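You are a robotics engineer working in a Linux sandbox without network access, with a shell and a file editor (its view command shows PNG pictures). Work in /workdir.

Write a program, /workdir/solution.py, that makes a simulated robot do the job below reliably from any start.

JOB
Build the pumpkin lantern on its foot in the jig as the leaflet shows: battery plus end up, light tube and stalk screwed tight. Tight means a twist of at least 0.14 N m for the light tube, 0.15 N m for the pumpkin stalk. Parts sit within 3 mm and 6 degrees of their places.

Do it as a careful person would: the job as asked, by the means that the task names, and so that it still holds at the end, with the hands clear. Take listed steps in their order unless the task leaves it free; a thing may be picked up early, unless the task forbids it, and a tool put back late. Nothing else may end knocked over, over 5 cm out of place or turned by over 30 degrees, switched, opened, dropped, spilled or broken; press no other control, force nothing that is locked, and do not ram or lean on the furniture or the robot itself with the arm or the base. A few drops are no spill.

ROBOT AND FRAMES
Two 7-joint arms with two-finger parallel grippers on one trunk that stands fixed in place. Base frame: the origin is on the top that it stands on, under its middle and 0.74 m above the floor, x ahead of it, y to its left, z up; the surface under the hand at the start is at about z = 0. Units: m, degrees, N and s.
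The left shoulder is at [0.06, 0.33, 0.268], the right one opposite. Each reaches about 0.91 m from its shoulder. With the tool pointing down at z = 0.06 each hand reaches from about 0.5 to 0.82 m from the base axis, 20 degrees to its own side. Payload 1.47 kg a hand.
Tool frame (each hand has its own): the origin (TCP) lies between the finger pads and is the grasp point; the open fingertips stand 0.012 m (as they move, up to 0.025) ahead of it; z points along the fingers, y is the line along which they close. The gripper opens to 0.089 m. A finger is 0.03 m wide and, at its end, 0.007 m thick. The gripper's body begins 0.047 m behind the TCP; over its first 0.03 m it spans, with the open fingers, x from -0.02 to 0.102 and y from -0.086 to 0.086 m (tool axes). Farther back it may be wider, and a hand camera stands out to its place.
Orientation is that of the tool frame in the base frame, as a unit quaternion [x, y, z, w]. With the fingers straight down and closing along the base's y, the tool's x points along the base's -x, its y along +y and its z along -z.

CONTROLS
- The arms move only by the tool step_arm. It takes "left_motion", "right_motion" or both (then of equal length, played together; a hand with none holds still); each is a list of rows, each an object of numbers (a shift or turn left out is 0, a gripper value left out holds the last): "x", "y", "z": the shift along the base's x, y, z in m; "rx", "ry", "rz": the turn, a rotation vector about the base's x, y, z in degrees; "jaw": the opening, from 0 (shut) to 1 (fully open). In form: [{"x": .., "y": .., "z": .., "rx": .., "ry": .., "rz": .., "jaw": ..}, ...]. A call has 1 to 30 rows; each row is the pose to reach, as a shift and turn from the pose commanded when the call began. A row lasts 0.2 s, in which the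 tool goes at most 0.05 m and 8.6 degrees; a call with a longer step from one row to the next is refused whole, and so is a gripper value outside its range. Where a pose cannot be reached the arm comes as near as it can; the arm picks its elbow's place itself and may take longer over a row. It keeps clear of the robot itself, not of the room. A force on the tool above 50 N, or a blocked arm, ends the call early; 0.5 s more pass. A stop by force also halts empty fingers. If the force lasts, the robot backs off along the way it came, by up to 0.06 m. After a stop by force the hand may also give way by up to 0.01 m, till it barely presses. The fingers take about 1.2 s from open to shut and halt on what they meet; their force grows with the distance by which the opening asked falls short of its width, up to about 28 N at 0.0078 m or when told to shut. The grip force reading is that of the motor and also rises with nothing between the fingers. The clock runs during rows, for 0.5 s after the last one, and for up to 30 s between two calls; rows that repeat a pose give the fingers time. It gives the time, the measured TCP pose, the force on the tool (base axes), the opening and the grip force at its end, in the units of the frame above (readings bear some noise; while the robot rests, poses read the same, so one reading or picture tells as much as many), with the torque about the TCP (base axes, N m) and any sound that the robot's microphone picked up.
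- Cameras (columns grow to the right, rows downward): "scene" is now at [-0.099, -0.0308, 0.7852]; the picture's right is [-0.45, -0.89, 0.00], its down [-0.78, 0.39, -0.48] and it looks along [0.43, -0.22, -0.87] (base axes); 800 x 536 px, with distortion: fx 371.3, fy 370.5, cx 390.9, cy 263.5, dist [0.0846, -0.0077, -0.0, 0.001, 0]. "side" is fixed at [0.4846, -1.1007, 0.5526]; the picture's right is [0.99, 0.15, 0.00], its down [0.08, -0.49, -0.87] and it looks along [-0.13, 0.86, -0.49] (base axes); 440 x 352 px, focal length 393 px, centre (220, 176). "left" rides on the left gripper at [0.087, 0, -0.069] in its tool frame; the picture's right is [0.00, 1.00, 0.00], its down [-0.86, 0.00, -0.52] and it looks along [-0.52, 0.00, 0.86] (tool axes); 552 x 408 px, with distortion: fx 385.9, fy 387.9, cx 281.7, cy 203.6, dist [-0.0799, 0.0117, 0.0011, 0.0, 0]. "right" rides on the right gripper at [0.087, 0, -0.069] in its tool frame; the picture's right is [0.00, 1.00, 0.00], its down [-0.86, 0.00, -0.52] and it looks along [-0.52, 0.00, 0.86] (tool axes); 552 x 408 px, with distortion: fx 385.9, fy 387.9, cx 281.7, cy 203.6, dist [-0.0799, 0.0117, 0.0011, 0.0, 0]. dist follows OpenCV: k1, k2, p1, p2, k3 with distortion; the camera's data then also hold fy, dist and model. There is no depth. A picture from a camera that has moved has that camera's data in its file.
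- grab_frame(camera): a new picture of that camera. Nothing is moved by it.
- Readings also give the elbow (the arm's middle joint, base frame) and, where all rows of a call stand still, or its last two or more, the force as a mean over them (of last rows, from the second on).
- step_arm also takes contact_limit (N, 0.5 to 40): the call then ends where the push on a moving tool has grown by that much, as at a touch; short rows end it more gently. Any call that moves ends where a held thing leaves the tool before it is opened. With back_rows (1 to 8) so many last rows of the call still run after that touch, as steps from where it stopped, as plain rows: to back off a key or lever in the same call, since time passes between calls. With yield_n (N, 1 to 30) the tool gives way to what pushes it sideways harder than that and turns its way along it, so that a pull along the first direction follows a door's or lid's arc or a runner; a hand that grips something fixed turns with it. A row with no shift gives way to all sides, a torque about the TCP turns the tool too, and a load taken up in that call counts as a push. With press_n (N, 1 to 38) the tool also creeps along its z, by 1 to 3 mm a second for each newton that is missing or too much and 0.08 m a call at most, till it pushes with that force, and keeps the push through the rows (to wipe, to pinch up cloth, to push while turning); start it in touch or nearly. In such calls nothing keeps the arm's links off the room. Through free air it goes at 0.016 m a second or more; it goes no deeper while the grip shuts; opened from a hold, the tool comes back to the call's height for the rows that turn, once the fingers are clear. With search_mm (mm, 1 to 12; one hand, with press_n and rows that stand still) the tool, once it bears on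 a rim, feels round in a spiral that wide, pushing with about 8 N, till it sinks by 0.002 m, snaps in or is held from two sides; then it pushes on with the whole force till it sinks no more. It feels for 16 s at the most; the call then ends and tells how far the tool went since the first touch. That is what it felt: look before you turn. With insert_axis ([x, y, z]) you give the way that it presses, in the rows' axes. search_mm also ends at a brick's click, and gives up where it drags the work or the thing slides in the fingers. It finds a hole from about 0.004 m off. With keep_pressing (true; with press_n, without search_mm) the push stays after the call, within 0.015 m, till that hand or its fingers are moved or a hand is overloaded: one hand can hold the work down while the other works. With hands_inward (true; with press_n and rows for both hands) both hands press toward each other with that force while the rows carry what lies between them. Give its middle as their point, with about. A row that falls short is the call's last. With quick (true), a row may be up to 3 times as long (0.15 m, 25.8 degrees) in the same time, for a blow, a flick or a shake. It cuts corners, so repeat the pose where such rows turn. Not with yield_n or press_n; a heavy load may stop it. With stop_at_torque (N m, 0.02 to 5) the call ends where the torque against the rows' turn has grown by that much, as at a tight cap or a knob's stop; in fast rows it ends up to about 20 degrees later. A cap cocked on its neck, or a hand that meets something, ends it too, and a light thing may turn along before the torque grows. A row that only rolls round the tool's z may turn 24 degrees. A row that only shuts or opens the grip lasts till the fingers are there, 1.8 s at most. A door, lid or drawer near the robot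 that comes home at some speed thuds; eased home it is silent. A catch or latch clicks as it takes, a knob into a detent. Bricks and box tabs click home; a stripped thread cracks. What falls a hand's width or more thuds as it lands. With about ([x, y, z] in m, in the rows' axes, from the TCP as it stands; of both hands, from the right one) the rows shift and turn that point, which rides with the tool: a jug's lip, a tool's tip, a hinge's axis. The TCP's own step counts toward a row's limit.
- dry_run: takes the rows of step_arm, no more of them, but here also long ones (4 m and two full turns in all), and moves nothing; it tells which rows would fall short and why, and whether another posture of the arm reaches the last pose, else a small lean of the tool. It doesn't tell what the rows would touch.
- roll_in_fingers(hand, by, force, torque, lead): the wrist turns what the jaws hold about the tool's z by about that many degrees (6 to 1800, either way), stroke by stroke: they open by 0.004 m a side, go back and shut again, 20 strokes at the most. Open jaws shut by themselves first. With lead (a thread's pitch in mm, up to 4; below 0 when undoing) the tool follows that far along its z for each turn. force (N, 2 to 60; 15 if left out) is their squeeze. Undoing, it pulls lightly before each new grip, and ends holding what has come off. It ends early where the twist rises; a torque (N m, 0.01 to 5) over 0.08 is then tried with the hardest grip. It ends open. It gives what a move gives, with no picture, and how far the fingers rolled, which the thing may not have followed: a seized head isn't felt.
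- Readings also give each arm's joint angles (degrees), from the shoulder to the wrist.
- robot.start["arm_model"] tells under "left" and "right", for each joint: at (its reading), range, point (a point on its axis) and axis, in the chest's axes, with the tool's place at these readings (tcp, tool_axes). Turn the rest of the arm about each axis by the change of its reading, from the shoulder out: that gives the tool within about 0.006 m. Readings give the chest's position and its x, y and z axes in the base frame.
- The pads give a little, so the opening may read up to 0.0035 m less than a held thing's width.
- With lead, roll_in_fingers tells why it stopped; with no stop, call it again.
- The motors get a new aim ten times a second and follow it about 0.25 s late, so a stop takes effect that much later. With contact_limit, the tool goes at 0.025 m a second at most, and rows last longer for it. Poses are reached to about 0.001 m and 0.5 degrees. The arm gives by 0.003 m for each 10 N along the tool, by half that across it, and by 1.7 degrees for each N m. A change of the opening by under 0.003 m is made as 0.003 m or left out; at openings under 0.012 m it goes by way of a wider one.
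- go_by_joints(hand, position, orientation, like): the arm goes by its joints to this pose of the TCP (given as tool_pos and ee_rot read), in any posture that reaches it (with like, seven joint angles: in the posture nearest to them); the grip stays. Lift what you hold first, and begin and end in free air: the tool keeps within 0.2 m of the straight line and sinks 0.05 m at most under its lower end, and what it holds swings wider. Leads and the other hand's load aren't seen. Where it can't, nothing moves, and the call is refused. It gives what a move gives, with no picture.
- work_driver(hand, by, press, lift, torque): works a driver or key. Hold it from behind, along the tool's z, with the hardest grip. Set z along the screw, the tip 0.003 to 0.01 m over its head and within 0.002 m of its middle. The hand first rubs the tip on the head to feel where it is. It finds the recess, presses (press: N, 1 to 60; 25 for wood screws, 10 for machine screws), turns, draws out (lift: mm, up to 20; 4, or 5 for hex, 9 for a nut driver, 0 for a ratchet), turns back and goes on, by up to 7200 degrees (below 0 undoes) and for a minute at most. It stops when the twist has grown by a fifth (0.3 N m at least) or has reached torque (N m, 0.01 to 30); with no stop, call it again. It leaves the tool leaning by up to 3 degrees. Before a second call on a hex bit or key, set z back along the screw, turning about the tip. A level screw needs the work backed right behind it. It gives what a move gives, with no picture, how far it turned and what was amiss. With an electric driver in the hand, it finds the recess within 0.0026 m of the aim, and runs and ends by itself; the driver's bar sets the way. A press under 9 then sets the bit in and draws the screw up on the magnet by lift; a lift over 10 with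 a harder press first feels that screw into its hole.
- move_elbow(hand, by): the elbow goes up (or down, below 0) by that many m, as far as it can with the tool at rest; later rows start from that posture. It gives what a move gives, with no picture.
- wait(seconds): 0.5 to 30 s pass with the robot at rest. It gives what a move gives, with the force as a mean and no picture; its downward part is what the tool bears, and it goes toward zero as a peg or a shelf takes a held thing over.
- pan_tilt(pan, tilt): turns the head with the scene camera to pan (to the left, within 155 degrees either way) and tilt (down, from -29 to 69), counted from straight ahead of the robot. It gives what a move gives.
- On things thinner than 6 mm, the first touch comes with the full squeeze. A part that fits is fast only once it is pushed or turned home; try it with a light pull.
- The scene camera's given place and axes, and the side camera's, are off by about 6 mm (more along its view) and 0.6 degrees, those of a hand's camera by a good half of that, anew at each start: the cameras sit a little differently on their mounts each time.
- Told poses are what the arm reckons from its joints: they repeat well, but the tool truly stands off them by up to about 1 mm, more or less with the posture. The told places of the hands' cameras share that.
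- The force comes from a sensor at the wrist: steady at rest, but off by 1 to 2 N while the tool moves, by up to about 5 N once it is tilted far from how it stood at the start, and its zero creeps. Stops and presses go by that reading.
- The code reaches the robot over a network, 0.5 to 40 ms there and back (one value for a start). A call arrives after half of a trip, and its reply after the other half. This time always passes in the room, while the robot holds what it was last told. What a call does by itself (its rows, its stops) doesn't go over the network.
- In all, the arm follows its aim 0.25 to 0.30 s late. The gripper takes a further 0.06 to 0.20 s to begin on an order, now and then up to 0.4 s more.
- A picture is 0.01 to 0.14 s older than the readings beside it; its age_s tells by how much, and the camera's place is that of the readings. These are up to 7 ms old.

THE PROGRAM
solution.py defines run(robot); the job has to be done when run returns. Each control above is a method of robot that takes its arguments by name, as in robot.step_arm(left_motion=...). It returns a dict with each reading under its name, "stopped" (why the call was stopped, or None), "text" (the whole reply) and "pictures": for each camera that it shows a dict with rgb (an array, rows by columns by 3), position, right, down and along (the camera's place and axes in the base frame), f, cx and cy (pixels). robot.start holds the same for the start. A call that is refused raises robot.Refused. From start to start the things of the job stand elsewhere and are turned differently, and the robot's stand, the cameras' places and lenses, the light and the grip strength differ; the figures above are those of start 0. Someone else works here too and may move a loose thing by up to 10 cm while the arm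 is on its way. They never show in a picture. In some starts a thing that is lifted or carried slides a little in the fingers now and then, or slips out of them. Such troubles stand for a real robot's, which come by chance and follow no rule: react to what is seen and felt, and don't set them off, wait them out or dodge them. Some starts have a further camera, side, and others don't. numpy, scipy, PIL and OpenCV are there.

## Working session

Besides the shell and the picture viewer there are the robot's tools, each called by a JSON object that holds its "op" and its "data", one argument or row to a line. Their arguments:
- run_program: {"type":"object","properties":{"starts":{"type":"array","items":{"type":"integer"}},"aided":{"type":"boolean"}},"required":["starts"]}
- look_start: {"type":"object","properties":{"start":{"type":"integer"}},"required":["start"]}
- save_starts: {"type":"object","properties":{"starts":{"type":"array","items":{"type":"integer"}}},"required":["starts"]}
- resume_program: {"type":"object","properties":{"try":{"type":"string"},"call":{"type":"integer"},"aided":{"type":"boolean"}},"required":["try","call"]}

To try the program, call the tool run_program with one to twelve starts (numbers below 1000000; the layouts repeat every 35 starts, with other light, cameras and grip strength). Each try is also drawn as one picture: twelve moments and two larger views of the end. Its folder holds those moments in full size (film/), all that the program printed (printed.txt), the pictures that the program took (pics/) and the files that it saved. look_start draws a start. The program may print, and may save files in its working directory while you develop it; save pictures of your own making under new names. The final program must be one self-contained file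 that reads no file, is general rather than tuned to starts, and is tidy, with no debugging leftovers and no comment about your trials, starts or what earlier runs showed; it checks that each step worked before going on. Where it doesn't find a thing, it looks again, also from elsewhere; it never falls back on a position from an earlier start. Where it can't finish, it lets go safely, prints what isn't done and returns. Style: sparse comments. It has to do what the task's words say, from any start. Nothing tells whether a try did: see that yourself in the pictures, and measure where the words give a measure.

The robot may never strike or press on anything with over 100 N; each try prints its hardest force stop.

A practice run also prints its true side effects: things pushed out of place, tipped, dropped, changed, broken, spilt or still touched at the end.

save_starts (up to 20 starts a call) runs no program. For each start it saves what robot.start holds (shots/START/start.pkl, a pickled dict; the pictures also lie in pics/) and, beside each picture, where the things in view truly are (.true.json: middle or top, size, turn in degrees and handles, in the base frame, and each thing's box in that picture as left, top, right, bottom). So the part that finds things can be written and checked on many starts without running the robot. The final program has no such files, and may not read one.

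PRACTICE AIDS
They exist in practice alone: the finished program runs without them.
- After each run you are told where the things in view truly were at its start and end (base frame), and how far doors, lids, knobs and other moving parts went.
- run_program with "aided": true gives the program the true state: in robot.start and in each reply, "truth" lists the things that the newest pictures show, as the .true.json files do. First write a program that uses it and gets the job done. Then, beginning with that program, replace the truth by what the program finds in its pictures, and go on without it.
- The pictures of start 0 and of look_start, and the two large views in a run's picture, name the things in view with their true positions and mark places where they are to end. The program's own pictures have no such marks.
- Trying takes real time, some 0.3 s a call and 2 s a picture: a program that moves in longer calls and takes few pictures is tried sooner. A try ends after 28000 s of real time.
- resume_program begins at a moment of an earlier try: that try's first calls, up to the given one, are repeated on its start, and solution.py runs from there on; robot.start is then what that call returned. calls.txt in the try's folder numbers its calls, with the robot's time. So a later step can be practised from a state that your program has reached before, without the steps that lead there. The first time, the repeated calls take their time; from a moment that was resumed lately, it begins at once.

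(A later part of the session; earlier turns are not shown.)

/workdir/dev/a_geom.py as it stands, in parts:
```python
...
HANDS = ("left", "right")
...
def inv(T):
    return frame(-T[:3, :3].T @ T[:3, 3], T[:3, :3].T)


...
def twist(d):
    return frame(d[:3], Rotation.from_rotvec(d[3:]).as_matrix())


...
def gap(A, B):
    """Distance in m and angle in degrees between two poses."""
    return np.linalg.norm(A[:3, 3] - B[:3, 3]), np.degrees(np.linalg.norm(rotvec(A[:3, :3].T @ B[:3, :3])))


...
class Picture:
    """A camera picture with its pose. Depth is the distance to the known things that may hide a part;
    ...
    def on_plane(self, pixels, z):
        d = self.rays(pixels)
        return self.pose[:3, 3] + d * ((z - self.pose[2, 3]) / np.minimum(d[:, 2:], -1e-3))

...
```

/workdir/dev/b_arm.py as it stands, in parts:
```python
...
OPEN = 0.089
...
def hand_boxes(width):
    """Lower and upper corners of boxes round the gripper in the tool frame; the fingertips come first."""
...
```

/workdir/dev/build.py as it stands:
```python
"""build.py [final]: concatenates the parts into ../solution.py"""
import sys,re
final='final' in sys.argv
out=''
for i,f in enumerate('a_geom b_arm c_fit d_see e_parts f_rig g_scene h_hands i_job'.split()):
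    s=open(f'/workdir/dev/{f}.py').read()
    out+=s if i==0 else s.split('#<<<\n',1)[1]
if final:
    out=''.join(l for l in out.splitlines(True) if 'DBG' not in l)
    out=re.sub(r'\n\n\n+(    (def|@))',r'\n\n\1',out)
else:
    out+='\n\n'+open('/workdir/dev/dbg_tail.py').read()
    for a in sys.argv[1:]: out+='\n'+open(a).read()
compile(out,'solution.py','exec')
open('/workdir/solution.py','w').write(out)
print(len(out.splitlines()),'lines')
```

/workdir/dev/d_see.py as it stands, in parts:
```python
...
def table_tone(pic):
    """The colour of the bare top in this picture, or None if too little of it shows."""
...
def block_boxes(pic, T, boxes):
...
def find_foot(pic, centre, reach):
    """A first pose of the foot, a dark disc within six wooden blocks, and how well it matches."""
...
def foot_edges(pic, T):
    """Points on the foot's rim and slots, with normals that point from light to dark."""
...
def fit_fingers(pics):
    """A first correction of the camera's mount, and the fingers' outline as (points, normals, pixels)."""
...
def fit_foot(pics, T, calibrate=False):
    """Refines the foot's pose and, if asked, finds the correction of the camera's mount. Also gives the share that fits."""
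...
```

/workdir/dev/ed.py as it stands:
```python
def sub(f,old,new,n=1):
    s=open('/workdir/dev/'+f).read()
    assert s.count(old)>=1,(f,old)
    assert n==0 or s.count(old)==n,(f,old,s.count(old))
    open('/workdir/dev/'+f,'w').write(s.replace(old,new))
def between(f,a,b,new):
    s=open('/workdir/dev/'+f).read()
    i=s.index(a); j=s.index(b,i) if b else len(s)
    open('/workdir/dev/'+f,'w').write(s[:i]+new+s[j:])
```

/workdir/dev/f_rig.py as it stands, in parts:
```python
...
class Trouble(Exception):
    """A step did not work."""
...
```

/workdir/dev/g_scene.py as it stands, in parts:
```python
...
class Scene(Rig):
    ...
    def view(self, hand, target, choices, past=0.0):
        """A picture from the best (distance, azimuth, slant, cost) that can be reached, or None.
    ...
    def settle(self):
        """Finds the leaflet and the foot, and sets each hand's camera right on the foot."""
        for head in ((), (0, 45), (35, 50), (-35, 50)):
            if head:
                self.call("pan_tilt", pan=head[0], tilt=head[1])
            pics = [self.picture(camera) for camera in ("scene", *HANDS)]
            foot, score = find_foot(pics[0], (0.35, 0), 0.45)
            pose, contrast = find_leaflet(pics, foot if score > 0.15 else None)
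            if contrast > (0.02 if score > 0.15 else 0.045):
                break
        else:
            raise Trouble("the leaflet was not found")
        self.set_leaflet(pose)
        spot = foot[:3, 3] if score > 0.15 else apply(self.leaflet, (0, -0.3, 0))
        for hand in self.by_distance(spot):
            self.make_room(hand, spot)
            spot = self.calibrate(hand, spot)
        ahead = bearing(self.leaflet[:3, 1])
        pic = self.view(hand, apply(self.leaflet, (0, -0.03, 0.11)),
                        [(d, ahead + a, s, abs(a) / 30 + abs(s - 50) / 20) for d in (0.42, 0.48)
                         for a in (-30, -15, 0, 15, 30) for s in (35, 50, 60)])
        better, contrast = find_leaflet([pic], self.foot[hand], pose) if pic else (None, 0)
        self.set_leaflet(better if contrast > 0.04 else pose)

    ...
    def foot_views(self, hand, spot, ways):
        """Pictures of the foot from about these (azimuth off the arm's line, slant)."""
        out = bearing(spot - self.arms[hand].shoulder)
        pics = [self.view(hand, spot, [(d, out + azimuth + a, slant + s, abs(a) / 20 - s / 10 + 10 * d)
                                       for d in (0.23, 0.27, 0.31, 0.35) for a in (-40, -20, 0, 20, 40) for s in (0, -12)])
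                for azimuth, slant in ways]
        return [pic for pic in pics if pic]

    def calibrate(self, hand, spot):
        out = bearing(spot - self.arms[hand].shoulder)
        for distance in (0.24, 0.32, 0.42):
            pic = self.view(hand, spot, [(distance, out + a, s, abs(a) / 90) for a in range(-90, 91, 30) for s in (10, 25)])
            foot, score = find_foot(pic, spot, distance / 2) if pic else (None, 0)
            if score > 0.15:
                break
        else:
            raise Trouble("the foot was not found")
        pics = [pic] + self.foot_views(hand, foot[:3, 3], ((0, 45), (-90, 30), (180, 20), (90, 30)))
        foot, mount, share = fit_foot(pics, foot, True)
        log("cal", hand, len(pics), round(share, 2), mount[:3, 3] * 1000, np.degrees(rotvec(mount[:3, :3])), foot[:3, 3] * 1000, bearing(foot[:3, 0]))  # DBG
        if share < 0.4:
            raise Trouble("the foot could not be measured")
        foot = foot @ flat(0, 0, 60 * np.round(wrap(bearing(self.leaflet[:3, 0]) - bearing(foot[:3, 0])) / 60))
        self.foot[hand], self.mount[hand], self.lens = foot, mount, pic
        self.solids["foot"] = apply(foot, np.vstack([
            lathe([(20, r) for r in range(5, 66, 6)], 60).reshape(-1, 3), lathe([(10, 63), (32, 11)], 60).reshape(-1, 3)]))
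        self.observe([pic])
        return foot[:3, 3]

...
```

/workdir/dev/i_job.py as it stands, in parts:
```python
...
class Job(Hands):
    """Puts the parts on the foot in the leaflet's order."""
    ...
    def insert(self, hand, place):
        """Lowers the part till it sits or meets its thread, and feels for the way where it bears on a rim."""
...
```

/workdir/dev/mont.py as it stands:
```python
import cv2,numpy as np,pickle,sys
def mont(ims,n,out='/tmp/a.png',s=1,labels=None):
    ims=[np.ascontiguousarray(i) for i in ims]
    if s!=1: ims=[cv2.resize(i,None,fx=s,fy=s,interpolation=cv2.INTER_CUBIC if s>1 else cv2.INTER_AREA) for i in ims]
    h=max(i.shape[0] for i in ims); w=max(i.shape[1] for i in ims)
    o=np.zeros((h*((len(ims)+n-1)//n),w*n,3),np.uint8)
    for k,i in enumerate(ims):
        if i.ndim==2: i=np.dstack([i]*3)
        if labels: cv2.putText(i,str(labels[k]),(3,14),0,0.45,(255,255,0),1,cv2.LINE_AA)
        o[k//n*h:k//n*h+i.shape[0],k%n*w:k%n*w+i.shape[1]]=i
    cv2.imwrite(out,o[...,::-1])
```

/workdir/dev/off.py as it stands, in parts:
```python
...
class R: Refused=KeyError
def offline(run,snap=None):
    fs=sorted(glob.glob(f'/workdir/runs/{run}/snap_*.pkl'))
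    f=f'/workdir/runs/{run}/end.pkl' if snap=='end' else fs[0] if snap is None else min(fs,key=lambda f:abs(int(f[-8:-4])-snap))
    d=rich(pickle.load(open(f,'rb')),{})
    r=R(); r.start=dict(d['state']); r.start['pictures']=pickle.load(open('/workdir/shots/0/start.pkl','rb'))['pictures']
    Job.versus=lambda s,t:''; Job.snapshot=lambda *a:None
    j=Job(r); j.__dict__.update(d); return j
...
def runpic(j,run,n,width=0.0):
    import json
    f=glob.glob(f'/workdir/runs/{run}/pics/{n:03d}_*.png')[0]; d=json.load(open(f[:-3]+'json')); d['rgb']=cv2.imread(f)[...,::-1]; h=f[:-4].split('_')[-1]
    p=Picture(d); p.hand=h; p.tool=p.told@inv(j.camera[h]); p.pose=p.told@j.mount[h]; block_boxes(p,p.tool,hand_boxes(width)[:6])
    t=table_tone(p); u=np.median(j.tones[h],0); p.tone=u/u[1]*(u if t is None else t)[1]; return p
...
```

```bash
cd /workdir/dev; sed -n 175,232p d_see.py; ls /workdir/runs/075_start3048 /workdir/runs/075_start3048/pics | grep -v json; cat > /tmp/c.py <<'E'
import sys; sys.path.insert(0,'/workdir/dev')
from off import *
run='075_start3048'
j=offline(run,'end')
ims=[]
for n in (10,14,18,21,25):
    f=glob.glob(f'/workdir/runs/{run}/pics/{n:03d}_*.png')
    if not f: continue
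    p=runpic(j,run,n,0.089)
    pts,px,nr=foot_edges(p,j.foot['left'])
    im=np.ascontiguousarray((255*(p.rgb/255.)**0.6).astype(np.uint8))
    for q in px: cv2.circle(im,tuple(np.round(q).astype(int)),1,(0,255,255))
    ims.append(im)
mont(ims,3)
E
python3 /tmp/c.py
```

```text
    parts += [along_edges(slot @ turn(EZ, 60 * k).T, 3) for k in range(6)]
    points, along = (np.vstack(p) for p in zip(*parts))
    px, normal = edge_normals(pic, T, points, along)
    normal *= np.sign(((pic.project(apply(T, points + 1e-3 * np.cross(EZ, along))) - px) * normal).sum(1))[:, None]
    keep = pic.inside(px, 6) & (sample(pic.hidden, px) == 0)
    return points[keep], px[keep], normal[keep]


def fit_fingers(pics):
    """A first correction of the camera's mount, and the fingers' outline as (points, normals, pixels)."""
    pic, image = pics[0], np.max([light(p)[..., 1] for p in pics], 0)
    a, b = np.vstack([FINGER_EDGES, FINGER_EDGES * [1, -1, 1]]).transpose(1, 0, 2)
    points, along = np.linspace(a, b, 40).reshape(-1, 3), np.tile(b - a, (40, 1))
    px, normal = edge_normals(pic, pic.tool, points, along)
    middle = np.sign(points[:, 1:2]) * [0, 0.047, 0] + [0.003, 0, -0.003]
    normal *= np.sign(((pic.project(apply(pic.tool, middle)) - px) * normal).sum(1))[:, None]
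    local, ticks = apply(inv(pic.told) @ pic.tool, points), np.arange(-0.012, 0.012, 0.0007)
    bright, found = np.log(cv2.GaussianBlur(image, (0, 0), 1) + 0.03), []
    for z in np.arange(-0.018, 0.019, 0.002):
        shifts = np.stack(np.meshgrid(ticks, ticks, [z]), -1).reshape(-1, 1, 3)
        px = pic.lens(local[::3] - shifts)
        score = np.clip(sample(bright, px - 2 * normal[::3]) - sample(bright, px + 2 * normal[::3]), -0.3, 0.8).mean(1)
        found.append((score.max(), *shifts[score.argmax(), 0]))
    d = np.r_[max(found)[1:], 0, 0, 0]
    for reach in (4, 2, 1.5):
        px = pic.lens(apply(inv(twist(d)), local))
        at = px + find_edges(image ** 0.7, px, normal, reach)[0][:, None] * normal
        d = d + solve(lambda x: ((pic.lens(apply(inv(twist(d + x)), local)) - at) * normal).sum(1), MOUNT_PLAY, d, reach / 3)[0]
    return twist(d), (points, normal, at)


def fit_foot(pics, T, calibrate=False):
    """Refines the foot's pose and, if asked, finds the correction of the camera's mount. Also gives the share that fits."""
    mount, fingers = fit_fingers(pics) if calibrate else (inv(pics[0].told) @ pics[0].pose, None)
    sigma = np.r_[0.02, 0.02, 2e-4, 1e-3, 1e-3, 0.1, MOUNT_PLAY * (1 if calibrate else 1e-5)]
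    for reach in (12, 10, 8) * calibrate + (6, 4, 2.5, 1.5, 1.5):
        seen = []
        for pic in pics:
            pic.pose = pic.told @ mount
            points, px, normal = foot_edges(pic, T)
            if len(points):
                offset, strength = find_edges(light(pic)[..., 1] ** 0.7, px, normal, reach)
                seen.append((pic, *[v[strength > 0.012] for v in (points, normal, px + offset[:, None] * normal)]))
        count = sum(len(s[1]) for s in seen)
        if count < 20:
            return T, mount, 0.0

        def residuals(x):
            marks = [(T @ twist(x[:6]), *s) for s in seen] + ([(pics[0].tool, pics[0], *fingers)] if calibrate else [])
            return np.concatenate([((pic.lens(apply(inv(pic.pose @ twist(x[6:])) @ pose, points)) - at) * normal).sum(1)
                                   for pose, pic, points, normal, at in marks])

        lean = rotvec(turn(EZ, -bearing(T[:3, 0])) @ T[:3, :3])
        drift = np.r_[mount[:3, 3], rotvec(mount[:3, :3])] * calibrate
        x, left = solve(residuals, sigma, np.r_[0, 0, T[2, 3], lean[:2], 0, drift], max(0.35, reach / 3))
        T, mount = T @ twist(x[:6]), mount @ twist(x[6:])
    if calibrate: log("fingers", np.median(abs(left[count:])), np.mean(abs(left[count:]) < 0.8))  # DBG
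    return T, mount, np.mean(abs(left[:count]) < 0.8)
/workdir/runs/075_start3048:
calls.txt
end.pkl
film
film.png
log.txt
moves.txt
pics
printed.txt
snap_0140.pkl
solution.py
step_0064.pkl

/workdir/runs/075_start3048/pics:
000_left.png
000_right.png
000_scene.png
000_side.png
001_scene.png
003_left.png
005_right.png
010_left.png
014_left.png
018_left.png
021_left.png
025_left.png
030_right.png
034_right.png
038_right.png
041_right.png
045_right.png
049_right.png
052_right.png
056_right.png
061_left.png
067_left.png
076_left.png
```

View /tmp/a.png

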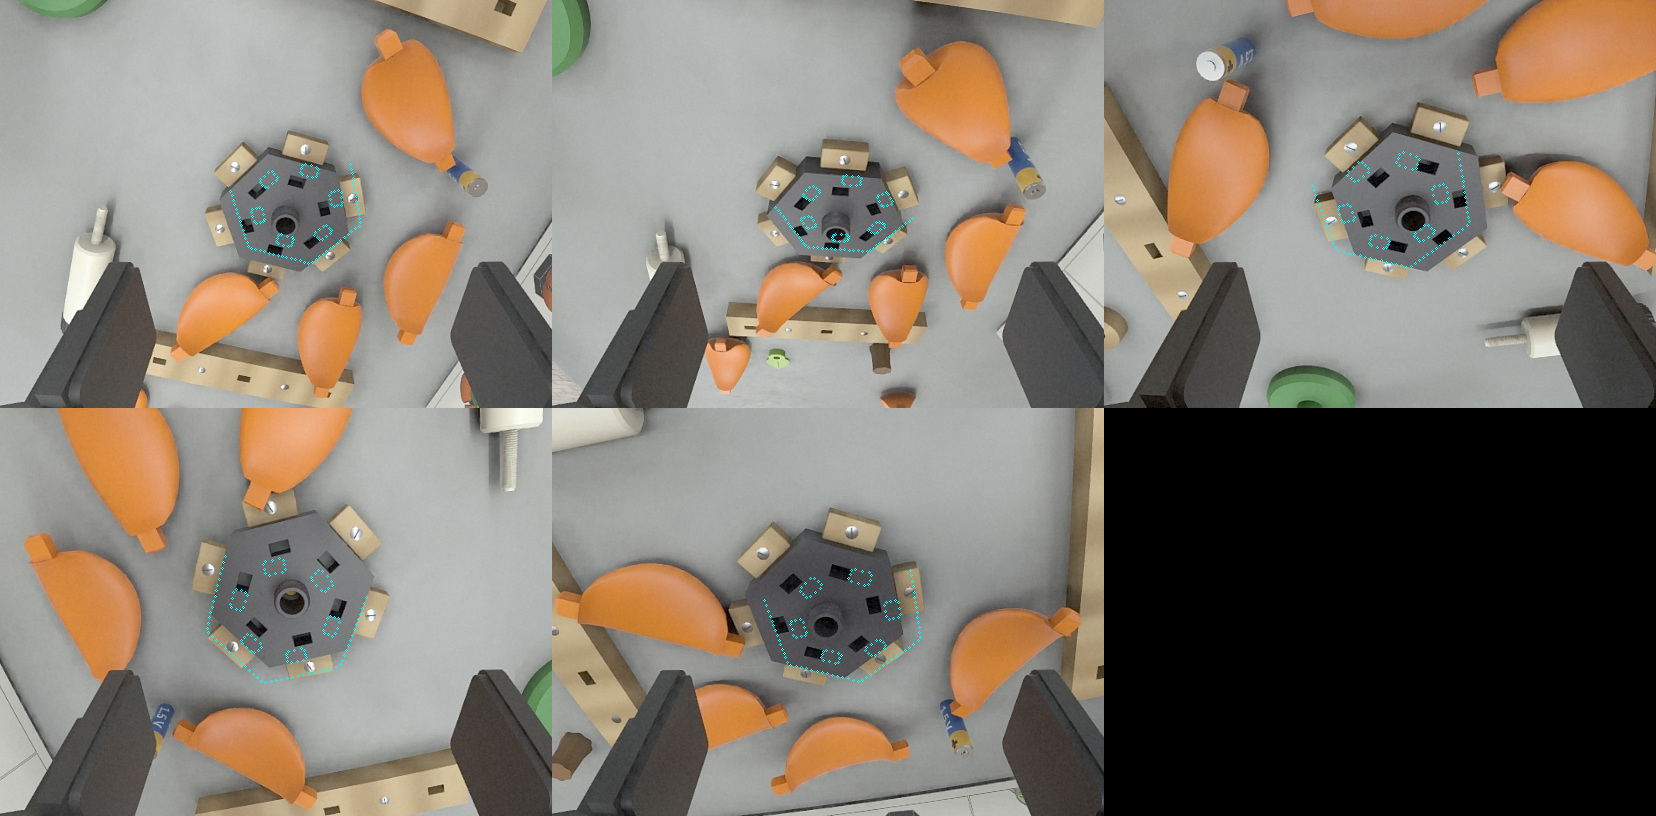

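```bash
cd /workdir; grep -h "cal " runs/0[4-7]*/log.txt | awk '{print $5}' | sort -n | uniq -c | tr '\n' ';'; echo; grep "cal " runs/0[3-7]*/log.txt | awk '$5<0.8' | cut -c1-170 | head -20; cat dev/t_cal.py; grep -n "MOUNT_PLAY" dev/[a-i]_*.py | head -3; grep -n "class Picture" -A45 dev/c_fit.py dev/d_see.py | cut -d- -f3- | head -70
```

```text
      1 0.53;      1 0.66;      2 0.89;      1 0.9;      5 0.91;      3 0.92;     14 0.93;     14 0.94;     26 0.95;     27 0.96;     21 0.97;      8 0.98;      2 0.99;      1 1.0;
runs/071_start3021/log.txt:[412] cal right 5 0.53 [ 11.1   -8.06 -14.83] [-0.07  0.26 -0.33] [283.24 -53.15  -0.02] 28.891632490995935
runs/075_start3048/log.txt:[28] cal left 5 0.66 [-5.11  5.02  6.51] [-0.09 -0.34  0.07] [ 370.28 -179.72    0.04] 14.166714366180075
from off import *
import json,time
def load(f): d=json.load(open(f)); d['rgb']=cv2.imread(f[:-4]+'png')[...,::-1]; return d
for run in sys.argv[1:]:
    s=int(run.split('start')[1]); r=R(); r.start=pickle.load(open(f'/workdir/shots/{s}/start.pkl','rb')); j=Job(r)
    cal={l.split()[2]:l for l in open(f'/workdir/runs/{run}/log.txt') if '] cal ' in l}
    for h in HANDS:
        pics=[]
        for f in sorted(glob.glob(f'/workdir/runs/{run}/pics/*_{h}.json'))[1:6]:
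            p=Picture(load(f)); p.hand=h; p.tool=p.told@inv(j.camera[h]); block_boxes(p,p.tool,hand_boxes(OPEN)[:6]); t=table_tone(p); p.tone=t if t is not None else pics[0].tone; pics.append(p)
        F,sc=find_foot(pics[0],pics[0].on_plane([pics[0].centre],0.01)[0],0.1); t0=time.time()
        m0,_=fit_fingers(pics); F,M,q=fit_foot(pics,F,True)
        print(run,h,'fingers',m0[:3,3]*1000,'joint',M[:3,3]*1000,np.degrees(rotvec(M[:3,:3])),F[:3,3]*1000,round(q,2),f'{time.time()-t0:.1f}s'); print('    old',cal[h][:110].strip())
print(open('/tmp/log.txt').read()[-700:])
dev/d_see.py:91:MOUNT_PLAY = np.repeat([0.004, 0.006], 3)
dev/d_see.py:202:        d = d + solve(lambda x: ((pic.lens(apply(inv(twist(d + x)), local)) - at) * normal).sum(1), MOUNT_PLAY, d, reach / 3)[0]
dev/d_see.py:209:    sigma = np.r_[0.02, 0.02, 2e-4, 1e-3, 1e-3, 0.1, MOUNT_PLAY * (1 if calibrate else 1e-5)]
```

```bash
cd /workdir/dev; python3 - <<'E'
from ed import sub
sub('d_see.py','''    return T, mount, np.mean(abs(left[:count]) < 0.8)
''','''    return T, mount, np.mean(abs(left[:count]) < 0.8)


def fit_mount(pics, spot):
    """The best fit of the foot and the camera's mount, begun from each picture's own first pose till one is good."""
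    mount, fits = fit_fingers(pics)[0], []
    for pic in pics:
        pic.pose = pic.told @ mount
        fits.append(fit_foot(pics, find_foot(pic, spot, 0.03)[0], True))
        if fits[-1][2] > 0.88:
            break
    return max(fits, key=lambda found: found[2])
''')
sub('g_scene.py','''        foot, mount, share = fit_foot(pics, foot, True)
''','''        foot, mount, share = fit_mount(pics, foot[:3, 3])
''')
sub('g_scene.py','''        if share < 0.4:
            raise Trouble("the foot could not be measured")
''','''        if share < 0.8 - 0.04 * self.failures:
            raise Trouble("the foot could not be measured")
        pic.pose = pic.told @ mount
''')
sub('g_scene.py','''            spot = self.calibrate(hand, spot)
''','''            spot = self.calibrate(hand, spot)
        if gap(*self.foot.values())[0] > 0.005:
            raise Trouble("the two hands see the foot in different places")
''')
sub('g_scene.py','''        pics = [self.view(hand, spot, [(d, out + azimuth + a, slant + s, abs(a) / 20 - s / 10 + 10 * d)
''','''        out += self.rng.uniform(-30, 30) if self.failures else 0
        pics = [self.view(hand, spot, [(d, out + azimuth + a, slant + s, abs(a) / 20 - s / 10 + 10 * d)
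''')
E
cat > t_cal2.py <<'E'
from off import *
import json,time
def load(f): d=json.load(open(f)); d['rgb']=cv2.imread(f[:-4]+'png')[...,::-1]; return d
r=R(); r.start=pickle.load(open('/workdir/shots/0/start.pkl','rb')); j=Job(r)
rng=np.random.default_rng(int(sys.argv[1]))
for run in sys.argv[2:]:
    out={}
    for h in HANDS:
        fs=sorted(glob.glob(f'{run}/pics/*_{h}.json'),key=lambda f:int(os.path.basename(f).split('_')[0]))[2:7]
        def get(E=np.eye(4)):
            pics=[]
            for f in fs:
                p=Picture(load(f)); p.hand=h; p.tool=p.told@inv(j.camera[h]); p.told=p.told@E; p.pose=p.told.copy(); block_boxes(p,p.tool,hand_boxes(OPEN)[:6]); t=table_tone(p); p.tone=t if t is not None else pics[0].tone; pics.append(p)
            return pics
        pics=get(); F,sc=find_foot(pics[0],pics[0].on_plane([pics[0].centre],0.01)[0],0.1); t0=time.time()
        F1,M1,q1=fit_mount(pics,F[:3,3]); t1=time.time()-t0; out[h]=F1
        s=f'{os.path.basename(run)} {h} q{q1:.2f} {t1:.1f}s mount {M1[:3,3]*1000}'
        want=twist(np.r_[rng.choice([-1,1],3)*rng.uniform(0.004,0.009,3),rng.normal(0,0.006,3)]); E=M1@inv(want)
        pics=get(E); F,sc=find_foot(pics[0],pics[0].on_plane([pics[0].centre],0.01)[0],0.1)
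        F2,M2,q2=fit_foot(pics,F,True); pics=get(E); F3,M3,q3=fit_mount(pics,F[:3,3])
        print(s,f'| stress old q{q2:.2f} {gap(F1,F2)[0]*1000:.1f} new q{q3:.2f} {gap(F1,F3)[0]*1000:.1f}', f'hands {gap(*out.values())[0]*1000:.1f}' if len(out)>1 else '',flush=True)
E
(timeout 500 python3 t_cal2.py 0 /workdir/runs/074_* /workdir/runs/073_* > /tmp/c0.txt 2>&1 &  timeout 500 python3 t_cal2.py 1 /workdir/runs/072_* /workdir/runs/06[0-2]_start30* > /tmp/c1.txt 2>&1; wait); cat /tmp/c0.txt /tmp/c1.txt
```

```text
074_start3048 left q0.94 0.8s mount [-5.79  4.74  6.73] | stress old q0.94 0.0 new q0.94 0.0 
074_start3048 right q0.96 1.0s mount [ 0.85 -0.89 -2.7 ] | stress old q0.49 17.8 new q0.96 0.0 hands 0.3
074_start3049 left q0.98 1.1s mount [1.28 0.3  1.78] | stress old q0.56 11.6 new q0.98 0.0 
074_start3049 right q0.97 0.9s mount [ 1.81 -1.1   2.79] | stress old q0.53 11.6 new q0.97 0.0 hands 0.3
074_start3050 left q0.95 1.0s mount [ 1.91 -0.15  3.83] | stress old q0.95 0.0 new q0.95 0.0 
074_start3050 right q0.95 1.0s mount [ 1.11  0.77 -0.91] | stress old q0.95 0.0 new q0.95 0.0 hands 0.7
074_start3051 left q0.94 1.0s mount [1.91 1.94 8.23] | stress old q0.67 9.3 new q0.94 0.0 
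074_start3051 right q0.97 1.1s mount [ 0.27 -0.24  1.44] | stress old q0.97 0.0 new q0.97 0.0 hands 0.7
074_start3052 left q0.91 1.2s mount [0.09 1.04 7.02] | stress old q0.70 7.9 new q0.91 0.0 
074_start3052 right q0.86 4.0s mount [3.63 0.5  4.76] | stress old q0.60 12.8 new q0.86 0.0 hands 0.3
074_start3053 left q0.98 1.1s mount [ 3.61  1.72 -4.75] | stress old q0.72 12.4 new q0.98 0.0 
074_start3053 right q0.92 1.1s mount [0.47 0.22 2.9 ] | stress old q0.74 12.4 new q0.92 0.0 hands 1.4
074_start3054 left q0.99 1.1s mount [-1.54 -0.56 -2.19] | stress old q0.61 13.0 new q0.99 0.0 
074_start3054 right q0.75 3.8s mount [-5.64 -0.9  -7.54] | stress old q0.75 0.0 new q0.76 0.0 hands 0.3
074_start3055 left q0.95 1.1s mount [-0.16 -0.79 -4.56] | stress old q0.64 12.5 new q0.95 0.0 
074_start3055 right q0.96 1.0s mount [-0.85  0.34  3.75] | stress old q0.96 0.0 new q0.96 0.0 hands 1.0
073_start3040 left q0.98 1.0s mount [-2.47  1.1   5.4 ] | stress old q0.98 0.0 new q0.98 0.0 
073_start3040 right q0.95 1.0s mount [ 2.22  0.17 -1.31] | stress old q0.59 10.2 new q0.95 0.0 hands 1.0
073_start3041 left q0.91 1.0s mount [1.9  1.69 9.5 ] | stress old q0.64 12.5 new q0.91 0.0 
073_start3041 right q0.93 0.8s mount [-0.14  2.    5.76] | stress old q0.62 12.6 new q0.93 0.0 hands 0.9
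073_start3042 left q0.96 1.0s mount [-3.45  1.08  1.54] | stress old q0.61 15.5 new q0.96 0.0 
073_start3042 right q0.95 0.9s mount [0.59 0.42 5.62] | stress old q0.95 0.0 new q0.95 0.0 hands 0.6
073_start3043 left q0.95 1.1s mount [-1.41  2.84  0.2 ] | stress old q0.95 0.0 new q0.95 0.0 
073_start3043 right q0.94 1.0s mount [ 2.46 -4.61  9.56] | stress old q0.61 8.8 new q0.94 0.0 hands 0.3
073_start3044 left q0.93 1.0s mount [1.88 0.29 4.91] | stress old q0.62 9.8 new q0.93 0.0 
073_start3044 right q0.91 0.9s mount [ 1.    1.29 -2.49] | stress old q0.91 0.0 new q0.91 0.0 hands 1.7
073_start3045 left q0.91 1.1s mount [ 3.16 -0.93  1.72] | stress old q0.91 0.0 new q0.91 0.0 
073_start3045 right q0.96 1.1s mount [-2.41  1.87  2.39] | stress old q0.96 0.0 new q0.96 0.0 hands 0.5
073_start3046 left q0.95 1.2s mount [-2.3  -0.93 -2.65] | stress old q0.65 11.9 new q0.95 0.0 
073_start3046 right q0.96 1.1s mount [ 1.78  0.15 -2.81] | stress old q0.96 0.0 new q0.96 0.0 hands 1.6
073_start3047 left q0.99 1.0s mount [-0.6   0.49  5.46] | stress old q0.59 13.1 new q0.99 0.0 
073_start3047 right q0.96 1.1s mount [ 4.34 -2.08 -0.23] | stress old q0.72 12.3 new q0.96 0.0 hands 0.7
072_start3032 left q0.95 0.9s mount [-4.26  1.1   1.61] | stress old q0.83 12.4 new q0.95 0.0 
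072_start3032 right q0.96 1.0s mount [-0.24 -1.24 -5.72] | stress old q0.66 12.7 new q0.96 0.0 hands 0.6
072_start3033 left q0.93 1.1s mount [ 2.19 -1.29 -1.03] | stress old q0.93 0.0 new q0.93 0.0 
072_start3033 right q0.90 1.0s mount [ 1.62  1.46 -1.82] | stress old q0.60 12.2 new q0.90 0.0 hands 0.8
072_start3034 left q0.93 1.0s mount [-0.69  2.38  1.86] | stress old q0.61 12.6 new q0.93 0.0 
072_start3034 right q0.97 0.9s mount [ 0.04 -2.8   0.43] | stress old q0.97 0.0 new q0.97 0.0 hands 0.3
072_start3035 left q0.96 1.1s mount [ 1.28  2.45 -0.9 ] | stress old q0.64 12.6 new q0.96 0.0 
072_start3035 right q0.96 1.1s mount [2.19 1.16 6.53] | stress old q0.96 0.0 new q0.96 0.0 hands 0.3
072_start3036 left q0.91 1.1s mount [ 1.34 -3.48 -1.69] | stress old q0.62 9.6 new q0.91 0.0 
072_start3036 right q0.97 1.3s mount [1.64 2.88 0.4 ] | stress old q0.65 13.3 new q0.97 0.0 hands 2.2
072_start3037 left q0.96 1.2s mount [4.66 4.18 3.89] | stress old q0.67 12.6 new q0.96 0.0 
072_start3037 right q0.95 1.1s mount [-1.94 -0.96 -0.86] | stress old q0.74 12.6 new q0.95 0.0 hands 0.6
072_start3038 left q0.94 1.1s mount [2.19 0.73 3.79] | stress old q0.94 0.1 new q0.94 0.1 
072_start3038 right q0.94 1.2s mount [1.12 0.16 5.33] | stress old q0.94 0.0 new q0.94 0.0 hands 0.9
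072_start3039 left q0.93 1.1s mount [-0.52 -1.55  4.31] | stress old q0.59 13.0 new q0.93 0.0 
072_start3039 right q0.96 1.1s mount [-1.    0.66  7.49] | stress old q0.96 0.0 new q0.96 0.0 hands 0.5
062_start3000 left q0.89 1.1s mount [ 1.46 -1.05  2.12] | stress old q0.61 12.7 new q0.89 0.0 
062_start3000 right q0.94 1.1s mount [ 2.05 -2.04  1.68] | stress old q0.94 0.0 new q0.94 0.0 hands 0.6
062_start3001 left q0.91 1.1s mount [1.81 1.7  4.17] | stress old q0.55 13.0 new q0.92 0.0 
062_start3001 right q0.98 1.0s mount [-2.16 -1.61 -3.64] | stress old q0.61 12.5 new q0.98 0.0 hands 2.3
062_start3002 left q0.97 1.0s mount [ 4.42 -0.56 -3.12] | stress old q0.96 0.0 new q0.96 0.0 
062_start3002 right q0.95 1.0s mount [-2.21 -0.15  0.44] | stress old q0.78 12.4 new q0.95 0.0 hands 1.0
062_start3003 left q0.96 1.0s mount [2.43 2.58 2.83] | stress old q0.97 0.0 new q0.96 0.0 
062_start3003 right q0.95 1.0s mount [0.61 0.15 1.84] | stress old q0.95 0.0 new q0.95 0.0 hands 0.9
062_start3004 left q0.95 1.0s mount [-1.47  0.78  0.29] | stress old q0.73 12.5 new q0.95 0.0 
062_start3004 right q0.97 1.1s mount [4.73 1.48 6.84] | stress old q0.96 0.0 new q0.96 0.0 hands 0.3
062_start3005 left q0.97 1.0s mount [-0.05 -1.24  8.77] | stress old q0.96 0.0 new q0.96 0.0 
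062_start3005 right q0.96 1.1s mount [-3.6   4.32  7.09] | stress old q0.75 8.8 new q0.96 0.0 hands 0.6
062_start3006 left q0.98 1.1s mount [ 2.3  -0.08  1.34] | stress old q0.69 12.7 new q0.98 0.0 
062_start3006 right q0.94 1.2s mount [ 1.96  0.57 -7.58] | stress old q0.57 12.6 new q0.94 0.0 hands 0.5
062_start3007 left q0.92 1.2s mount [-1.16 -0.11 -1.52] | stress old q0.92 0.0 new q0.92 0.0 
062_start3007 right q0.96 1.2s mount [3.86 1.94 5.68] | stress old q0.70 12.6 new q0.96 0.0 hands 1.1
```

```bash
cd /workdir/dev; python3 - <<'E'
from ed import sub
sub('g_scene.py','share < 0.8 - 0.04 * self.failures','share < 0.7 - 0.03 * self.failures')
E
python3 build.py final; cp ../solution.py final_v3.txt; diff final_v2.txt final_v3.txt
```

```text
2487 lines
755a756,766
> def fit_mount(pics, spot):
>     """The best fit of the foot and the camera's mount, begun from each picture's own first pose till one is good."""
>     mount, fits = fit_fingers(pics)[0], []
>     for pic in pics:
>         pic.pose = pic.told @ mount
>         fits.append(fit_foot(pics, find_foot(pic, spot, 0.03)[0], True))
>         if fits[-1][2] > 0.88:
>             break
>     return max(fits, key=lambda found: found[2])
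> 
> 
1336a1348,1349
>         if gap(*self.foot.values())[0] > 0.005:
>             raise Trouble("the two hands see the foot in different places")
1352a1366
>         out += self.rng.uniform(-30, 30) if self.failures else 0
1368,1369c1382,1383
<         foot, mount, share = fit_foot(pics, foot, True)
<         if share < 0.4:
---
>         foot, mount, share = fit_mount(pics, foot[:3, 3])
>         if share < 0.7 - 0.03 * self.failures:
1370a1385
>         pic.pose = pic.told @ mount
```

{"op": "run_program", "data": {
  "starts": [3048,3056,3057,3058,3059,3060,3061,3062]
}}

```text
start 3048: the program ran to its end; ended at 1073 s after 555 calls; force stops 0; side effects: none; picture: runs/076_start3048/film.png
truly, at the start (base frame, m): battery middle [0.406, -0.057, 0.025], turned 105.0 degrees; pumpkin lobe middle [0.429, -0.284, 0.019], turned -84.0 degrees; pumpkin lobe middle [0.337, -0.071, 0.019], turned -175.0 degrees; pumpkin lobe middle [0.483, -0.116, 0.019], turned -47.0 degrees; pumpkin lobe middle [0.785, -0.39, 0.019], turned 146.0 degrees; pumpkin lobe middle [0.488, -0.461, 0.019], turned -46.0 degrees; pumpkin lobe middle [0.503, -0.213, 0.019], turned -41.0 degrees; pumpkin crown middle [0.137, -0.229, 0.012], turned 132.0 degrees; pumpkin leaf middle [0.56, -0.441, 0.004], turned -42.0 degrees; light tube middle [0.34, -0.366, 0.016], turned -141.0 degrees; pumpkin stalk middle [0.618, -0.311, 0.016], turned -88.0 degrees; lantern leaflet middle [0.592, 0.043, 0.133], turned -46.0 degrees; lantern foot middle [0.375, -0.191, 0.016], turned -45.0 degrees
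truly, at the end (base frame, m): battery middle [0.374, -0.191, 0.029], turned 72.0 degrees; pumpkin lobe middle [0.361, -0.235, 0.06], turned -107.0 degrees; pumpkin lobe middle [0.343, -0.157, 0.06], turned 133.0 degrees; pumpkin lobe middle [0.419, -0.181, 0.06], turned 13.0 degrees; pumpkin lobe middle [0.406, -0.225, 0.06], turned -47.0 degrees; pumpkin lobe middle [0.388, -0.147, 0.06], turned 73.0 degrees; pumpkin lobe middle [0.33, -0.202, 0.06], turned -167.0 degrees; pumpkin crown middle [0.374, -0.192, 0.119], turned -160.0 degrees; pumpkin leaf middle [0.389, -0.205, 0.135], turned -47.0 degrees; light tube middle [0.375, -0.191, 0.085], turned 72.0 degrees; pumpkin stalk middle [0.375, -0.191, 0.155], turned -113.0 degrees; lantern leaflet middle [0.592, 0.043, 0.133], turned -46.0 degrees
add: no way was found to grip the lobe
add: no way was found to grip the lobe
add: no way was found to grip the lobe
add: the crown is not where it was
The lantern is built.

start 3056: the program ran to its end; ended at 1116 s after 595 calls; force stops 0; side effects: none; picture: runs/076_start3056/film.png
truly, at the start (base frame, m): battery middle [0.156, 0.172, 0.025], turned -55.0 degrees; pumpkin lobe middle [0.149, -0.134, 0.019], turned -4.0 degrees; pumpkin lobe middle [0.249, 0.381, 0.019], turned 154.0 degrees; pumpkin lobe middle [0.227, 0.31, 0.019], turned -37.0 degrees; pumpkin lobe middle [0.33, -0.443, 0.019], turned 132.0 degrees; pumpkin lobe middle [0.201, 0.074, 0.019], turned 147.0 degrees; pumpkin lobe middle [0.161, -0.019, 0.019], turned -158.0 degrees; pumpkin crown middle [0.417, 0.27, 0.012], turned 93.0 degrees; pumpkin leaf middle [0.512, -0.29, 0.004], turned -137.0 degrees; light tube middle [0.388, -0.074, 0.016], turned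 -75.0 degrees; pumpkin stalk middle [0.054, -0.22, 0.016], turned -134.0 degrees; lantern leaflet middle [0.604, 0.014, 0.133], turned -87.0 degrees; lantern foot middle [0.28, -0.05, 0.016], turned -90.0 degrees
truly, at the end (base frame, m): battery middle [0.28, -0.05, 0.029], turned -97.0 degrees; pumpkin lobe middle [0.319, -0.074, 0.06], turned -32.0 degrees; pumpkin lobe middle [0.24, -0.072, 0.06], turned -151.0 degrees; pumpkin lobe middle [0.282, -0.004, 0.06], turned 88.0 degrees; pumpkin lobe middle [0.241, -0.025, 0.06], turned 148.0 degrees; pumpkin lobe middle [0.278, -0.096, 0.06], turned -92.0 degrees; pumpkin lobe middle [0.321, -0.028, 0.06], turned 28.0 degrees; pumpkin crown middle [0.28, -0.05, 0.119], turned 7.0 degrees; pumpkin leaf middle [0.28, -0.07, 0.135], turned -92.0 degrees; light tube middle [0.28, -0.05, 0.085], turned 58.0 degrees; pumpkin stalk middle [0.28, -0.05, 0.155], turned -179.0 degrees
The lantern is built.

start 3057: the program ran to its end; ended at 953 s after 485 calls; force stops 0; side effects: none; picture: runs/076_start3057/film.png
truly, at the start (base frame, m): battery middle [0.4, 0.102, 0.025], turned -170.0 degrees; pumpkin lobe middle [0.232, 0.341, 0.019], turned -72.0 degrees; pumpkin lobe middle [0.483, 0.217, 0.019], turned 134.0 degrees; pumpkin lobe middle [0.625, 0.223, 0.019], turned 179.0 degrees; pumpkin lobe middle [0.27, 0.11, 0.019], turned 141.0 degrees; pumpkin lobe middle [0.119, 0.106, 0.019], turned 161.0 degrees; pumpkin lobe middle [0.39, -0.041, 0.019], turned 123.0 degrees; pumpkin crown middle [0.62, 0.462, 0.012], turned 138.0 degrees; pumpkin leaf middle [0.282, -0.123, 0.004], turned 92.0 degrees; light tube middle [0.202, 0.047, 0.067], turned -56.0 degrees; pumpkin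 stalk middle [0.09, -0.037, 0.016], turned -116.0 degrees; lantern foot middle [0.375, 0.191, 0.016], turned -135.0 degrees; lantern leaflet middle [0.649, 0.024, 0.133], turned -138.0 degrees
truly, at the end (base frame, m): battery middle [0.374, 0.191, 0.029], turned -176.0 degrees; pumpkin lobe middle [0.364, 0.236, 0.06], turned 103.0 degrees; pumpkin lobe middle [0.409, 0.223, 0.06], turned 43.0 degrees; pumpkin lobe middle [0.341, 0.159, 0.06], turned -137.0 degrees; pumpkin lobe middle [0.385, 0.146, 0.06], turned -77.0 degrees; pumpkin lobe middle [0.331, 0.204, 0.06], turned 164.0 degrees; pumpkin lobe middle [0.419, 0.177, 0.06], turned -17.0 degrees; pumpkin crown middle [0.375, 0.191, 0.119], turned 130.0 degrees; pumpkin leaf middle [0.36, 0.176, 0.135], turned -136.0 degrees; light tube middle [0.375, 0.191, 0.085], turned -8.0 degrees; pumpkin stalk middle [0.375, 0.191, 0.155], turned 136.0 degrees
The lantern is built.

start 3058: the program ran to its end; ended at 1118 s after 593 calls; force stops 0; side effects: none; picture: runs/076_start3058/film.png
truly, at the start (base frame, m): battery middle [0.286, 0.168, 0.025], turned 159.0 degrees; pumpkin lobe middle [0.136, -0.127, 0.019], turned -130.0 degrees; pumpkin lobe middle [0.436, 0.193, 0.019], turned -134.0 degrees; pumpkin lobe middle [0.265, 0.336, 0.019], turned -125.0 degrees; pumpkin lobe middle [0.222, -0.355, 0.019], turned -55.0 degrees; pumpkin lobe middle [0.368, -0.21, 0.019], turned 52.0 degrees; pumpkin lobe middle [0.305, -0.348, 0.019], turned 141.0 degrees; pumpkin crown middle [0.478, 0.306, 0.012], turned -16.0 degrees; pumpkin leaf middle [0.379, -0.43, 0.004], turned 178.0 degrees; light tube middle [0.573, -0.462, 0.016], turned -21.0 degrees; pumpkin stalk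 middle [0.463, -0.127, 0.016], turned 99.0 degrees; lantern leaflet middle [0.631, -0.03, 0.133], turned -93.0 degrees; lantern foot middle [0.33, -0.1, 0.016], turned -90.0 degrees
truly, at the end (base frame, m): battery middle [0.33, -0.1, 0.029], turned -180.0 degrees; pumpkin lobe middle [0.328, -0.146, 0.06], turned -92.0 degrees; pumpkin lobe middle [0.289, -0.122, 0.06], turned -152.0 degrees; pumpkin lobe middle [0.29, -0.075, 0.06], turned 148.0 degrees; pumpkin lobe middle [0.369, -0.124, 0.06], turned -32.0 degrees; pumpkin lobe middle [0.37, -0.079, 0.06], turned 28.0 degrees; pumpkin lobe middle [0.332, -0.054, 0.06], turned 88.0 degrees; pumpkin crown middle [0.329, -0.1, 0.119], turned -46.0 degrees; pumpkin leaf middle [0.33, -0.12, 0.135], turned -91.0 degrees; light tube middle [0.33, -0.1, 0.085], turned 117.0 degrees; pumpkin stalk middle [0.33, -0.1, 0.155], turned 61.0 degrees; lantern leaflet middle [0.631, -0.03, 0.133], turned -93.0 degrees; lantern foot middle [0.33, -0.1, 0.016], turned -92.0 degrees
add: the lobe does not go into its place
The lantern is built.

start 3059: the program ran to its end; ended at 996 s after 509 calls; force stops 0; side effects: none; picture: runs/076_start3059/film.png
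truly, at the start (base frame, m): battery middle [0.038, -0.162, 0.025], turned -162.0 degrees; pumpkin lobe middle [0.287, 0.132, 0.019], turned -21.0 degrees; pumpkin lobe middle [0.248, 0.037, 0.019], turned 175.0 degrees; pumpkin lobe middle [0.178, -0.174, 0.019], turned 167.0 degrees; pumpkin lobe middle [0.272, -0.283, 0.019], turned -60.0 degrees; pumpkin lobe middle [0.253, -0.145, 0.019], turned -27.0 degrees; pumpkin lobe middle [0.479, -0.093, 0.019], turned -86.0 degrees; pumpkin crown middle [0.112, 0.117, 0.012], turned 167.0 degrees; pumpkin leaf middle [0.62, -0.356, 0.004], turned 47.0 degrees; light tube middle [0.5, -0.237, 0.016], turned -20.0 degrees; pumpkin stalk middle [0.695, -0.265, 0.016], turned 1.0 degrees; lantern leaflet middle [0.609, 0.03, 0.133], turned -48.0 degrees; lantern foot middle [0.375, -0.191, 0.016], turned -45.0 degrees
truly, at the end (base frame, m): battery middle [0.375, -0.191, 0.029], turned -143.0 degrees; pumpkin lobe middle [0.343, -0.157, 0.06], turned 133.0 degrees; pumpkin lobe middle [0.388, -0.147, 0.06], turned 73.0 degrees; pumpkin lobe middle [0.33, -0.201, 0.06], turned -167.0 degrees; pumpkin lobe middle [0.406, -0.224, 0.06], turned -47.0 degrees; pumpkin lobe middle [0.361, -0.235, 0.06], turned -107.0 degrees; pumpkin lobe middle [0.42, -0.18, 0.06], turned 13.0 degrees; pumpkin crown middle [0.375, -0.191, 0.119], turned 147.0 degrees; pumpkin leaf middle [0.389, -0.205, 0.135], turned -47.0 degrees; light tube middle [0.375, -0.191, 0.085], turned 9.0 degrees; pumpkin stalk middle [0.375, -0.191, 0.155], turned -90.0 degrees; lantern leaflet middle [0.609, 0.03, 0.133], turned -48.0 degrees
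add: the lobe slipped out of the left hand
The lantern is built.

start 3060: the program ran to its end; ended at 1001 s after 507 calls; force stops 0; side effects: none; picture: runs/076_start3060/film.png
truly, at the start (base frame, m): battery middle [0.476, 0.13, 0.025], turned -128.0 degrees; pumpkin lobe middle [0.484, -0.062, 0.019], turned -111.0 degrees; pumpkin lobe middle [0.482, -0.133, 0.019], turned 152.0 degrees; pumpkin lobe middle [0.292, 0.258, 0.019], turned 79.0 degrees; pumpkin lobe middle [0.235, -0.15, 0.019], turned -155.0 degrees; pumpkin lobe middle [0.155, -0.028, 0.019], turned -126.0 degrees; pumpkin lobe middle [0.246, -0.475, 0.019], turned -144.0 degrees; pumpkin crown middle [0.182, 0.046, 0.012], turned -4.0 degrees; pumpkin leaf middle [0.378, -0.54, 0.004], turned 148.0 degrees; light tube middle [0.323, -0.213, 0.016], turned 47.0 degrees; pumpkin stalk middle [0.517, -0.408, 0.016], turned 100.0 degrees; lantern foot middle [0.33, -0.1, 0.016], turned -90.0 degrees; lantern leaflet middle [0.665, -0.057, 0.133], turned -90.0 degrees
truly, at the end (base frame, m): battery middle [0.33, -0.1, 0.029], turned -179.0 degrees; pumpkin lobe middle [0.332, -0.054, 0.06], turned 88.0 degrees; pumpkin lobe middle [0.371, -0.078, 0.06], turned 28.0 degrees; pumpkin lobe middle [0.289, -0.121, 0.06], turned -152.0 degrees; pumpkin lobe middle [0.369, -0.124, 0.06], turned -32.0 degrees; pumpkin lobe middle [0.328, -0.146, 0.06], turned -92.0 degrees; pumpkin lobe middle [0.291, -0.075, 0.06], turned 148.0 degrees; pumpkin crown middle [0.329, -0.099, 0.119], turned -45.0 degrees; pumpkin leaf middle [0.33, -0.12, 0.135], turned -92.0 degrees; light tube middle [0.33, -0.1, 0.085], turned 106.0 degrees; pumpkin stalk middle [0.33, -0.1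, 0.155], turned 139.0 degrees
The lantern is built.

start 3061: the program ran to its end; ended at 1028 s after 533 calls; force stops 0; side effects: none; picture: runs/076_start3061/film.png
truly, at the start (base frame, m): battery middle [0.585, 0.407, 0.025], turned 95.0 degrees; pumpkin lobe middle [0.483, 0.479, 0.019], turned 127.0 degrees; pumpkin lobe middle [0.509, 0.13, 0.019], turned -1.0 degrees; pumpkin lobe middle [0.41, 0.325, 0.019], turned -118.0 degrees; pumpkin lobe middle [0.271, 0.125, 0.019], turned 11.0 degrees; pumpkin lobe middle [0.289, 0.259, 0.019], turned 175.0 degrees; pumpkin lobe middle [0.429, 0.036, 0.019], turned 141.0 degrees; pumpkin crown middle [0.684, 0.302, 0.012], turned 127.0 degrees; pumpkin leaf middle [0.098, 0.042, 0.004], turned 11.0 degrees; light tube middle [0.185, 0.194, 0.016], turned 63.0 degrees; pumpkin stalk middle [0.053, 0.101, 0.016], turned 33.0 degrees; lantern leaflet middle [0.6, -0.046, 0.133], turned -133.0 degrees; lantern foot middle [0.375, 0.191, 0.016], turned -135.0 degrees
truly, at the end (base frame, m): battery middle [0.375, 0.19, 0.029], turned 69.0 degrees; pumpkin lobe middle [0.419, 0.178, 0.06], turned -17.0 degrees; pumpkin lobe middle [0.408, 0.222, 0.06], turned 43.0 degrees; pumpkin lobe middle [0.365, 0.236, 0.06], turned 102.0 degrees; pumpkin lobe middle [0.341, 0.16, 0.06], turned -137.0 degrees; pumpkin lobe middle [0.33, 0.205, 0.06], turned 162.0 degrees; pumpkin lobe middle [0.385, 0.146, 0.06], turned -77.0 degrees; pumpkin crown middle [0.374, 0.191, 0.119], turned 149.0 degrees; pumpkin leaf middle [0.361, 0.177, 0.135], turned -136.0 degrees; light tube middle [0.375, 0.191, 0.085], turned 146.0 degrees; pumpkin stalk middle [0.375, 0.191, 0.155], turned -94.0 degrees
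The lantern is built.

start 3062: the program ran to its end; ended at 1045 s after 541 calls; force stops 0; side effects: none; picture: runs/076_start3062/film.png
truly, at the start (base frame, m): battery middle [0.18, -0.046, 0.025], turned 13.0 degrees; pumpkin lobe middle [0.089, -0.12, 0.019], turned -126.0 degrees; pumpkin lobe middle [0.371, 0.196, 0.019], turned 82.0 degrees; pumpkin lobe middle [0.101, 0.113, 0.019], turned 118.0 degrees; pumpkin lobe middle [0.245, -0.286, 0.019], turned 125.0 degrees; pumpkin lobe middle [0.255, -0.143, 0.019], turned 16.0 degrees; pumpkin lobe middle [0.306, -0.108, 0.019], turned -29.0 degrees; pumpkin crown middle [0.235, 0.03, 0.012], turned 47.0 degrees; pumpkin leaf middle [0.583, -0.449, 0.004], turned -142.0 degrees; light tube middle [0.758, -0.324, 0.016], turned 16.0 degrees; pumpkin stalk middle [0.427, -0.322, 0.016], turned 51.0 degrees; lantern leaflet middle [0.594, -0.026, 0.133], turned -52.0 degrees; lantern foot middle [0.375, -0.191, 0.016], turned -45.0 degrees
truly, at the end (base frame, m): battery middle [0.375, -0.19, 0.029], turned 56.0 degrees; pumpkin lobe middle [0.361, -0.235, 0.06], turned -106.0 degrees; pumpkin lobe middle [0.329, -0.201, 0.06], turned -167.0 degrees; pumpkin lobe middle [0.343, -0.157, 0.06], turned 133.0 degrees; pumpkin lobe middle [0.42, -0.18, 0.06], turned 13.0 degrees; pumpkin lobe middle [0.406, -0.224, 0.06], turned -46.0 degrees; pumpkin lobe middle [0.388, -0.147, 0.06], turned 73.0 degrees; pumpkin crown middle [0.374, -0.191, 0.119], turned 6.0 degrees; pumpkin leaf middle [0.389, -0.205, 0.135], turned -46.0 degrees; light tube middle [0.375, -0.191, 0.085], turned 163.0 degrees; pumpkin stalk middle [0.375, -0.191, 0.155], turned 29.0 degrees
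The lantern is built.
```

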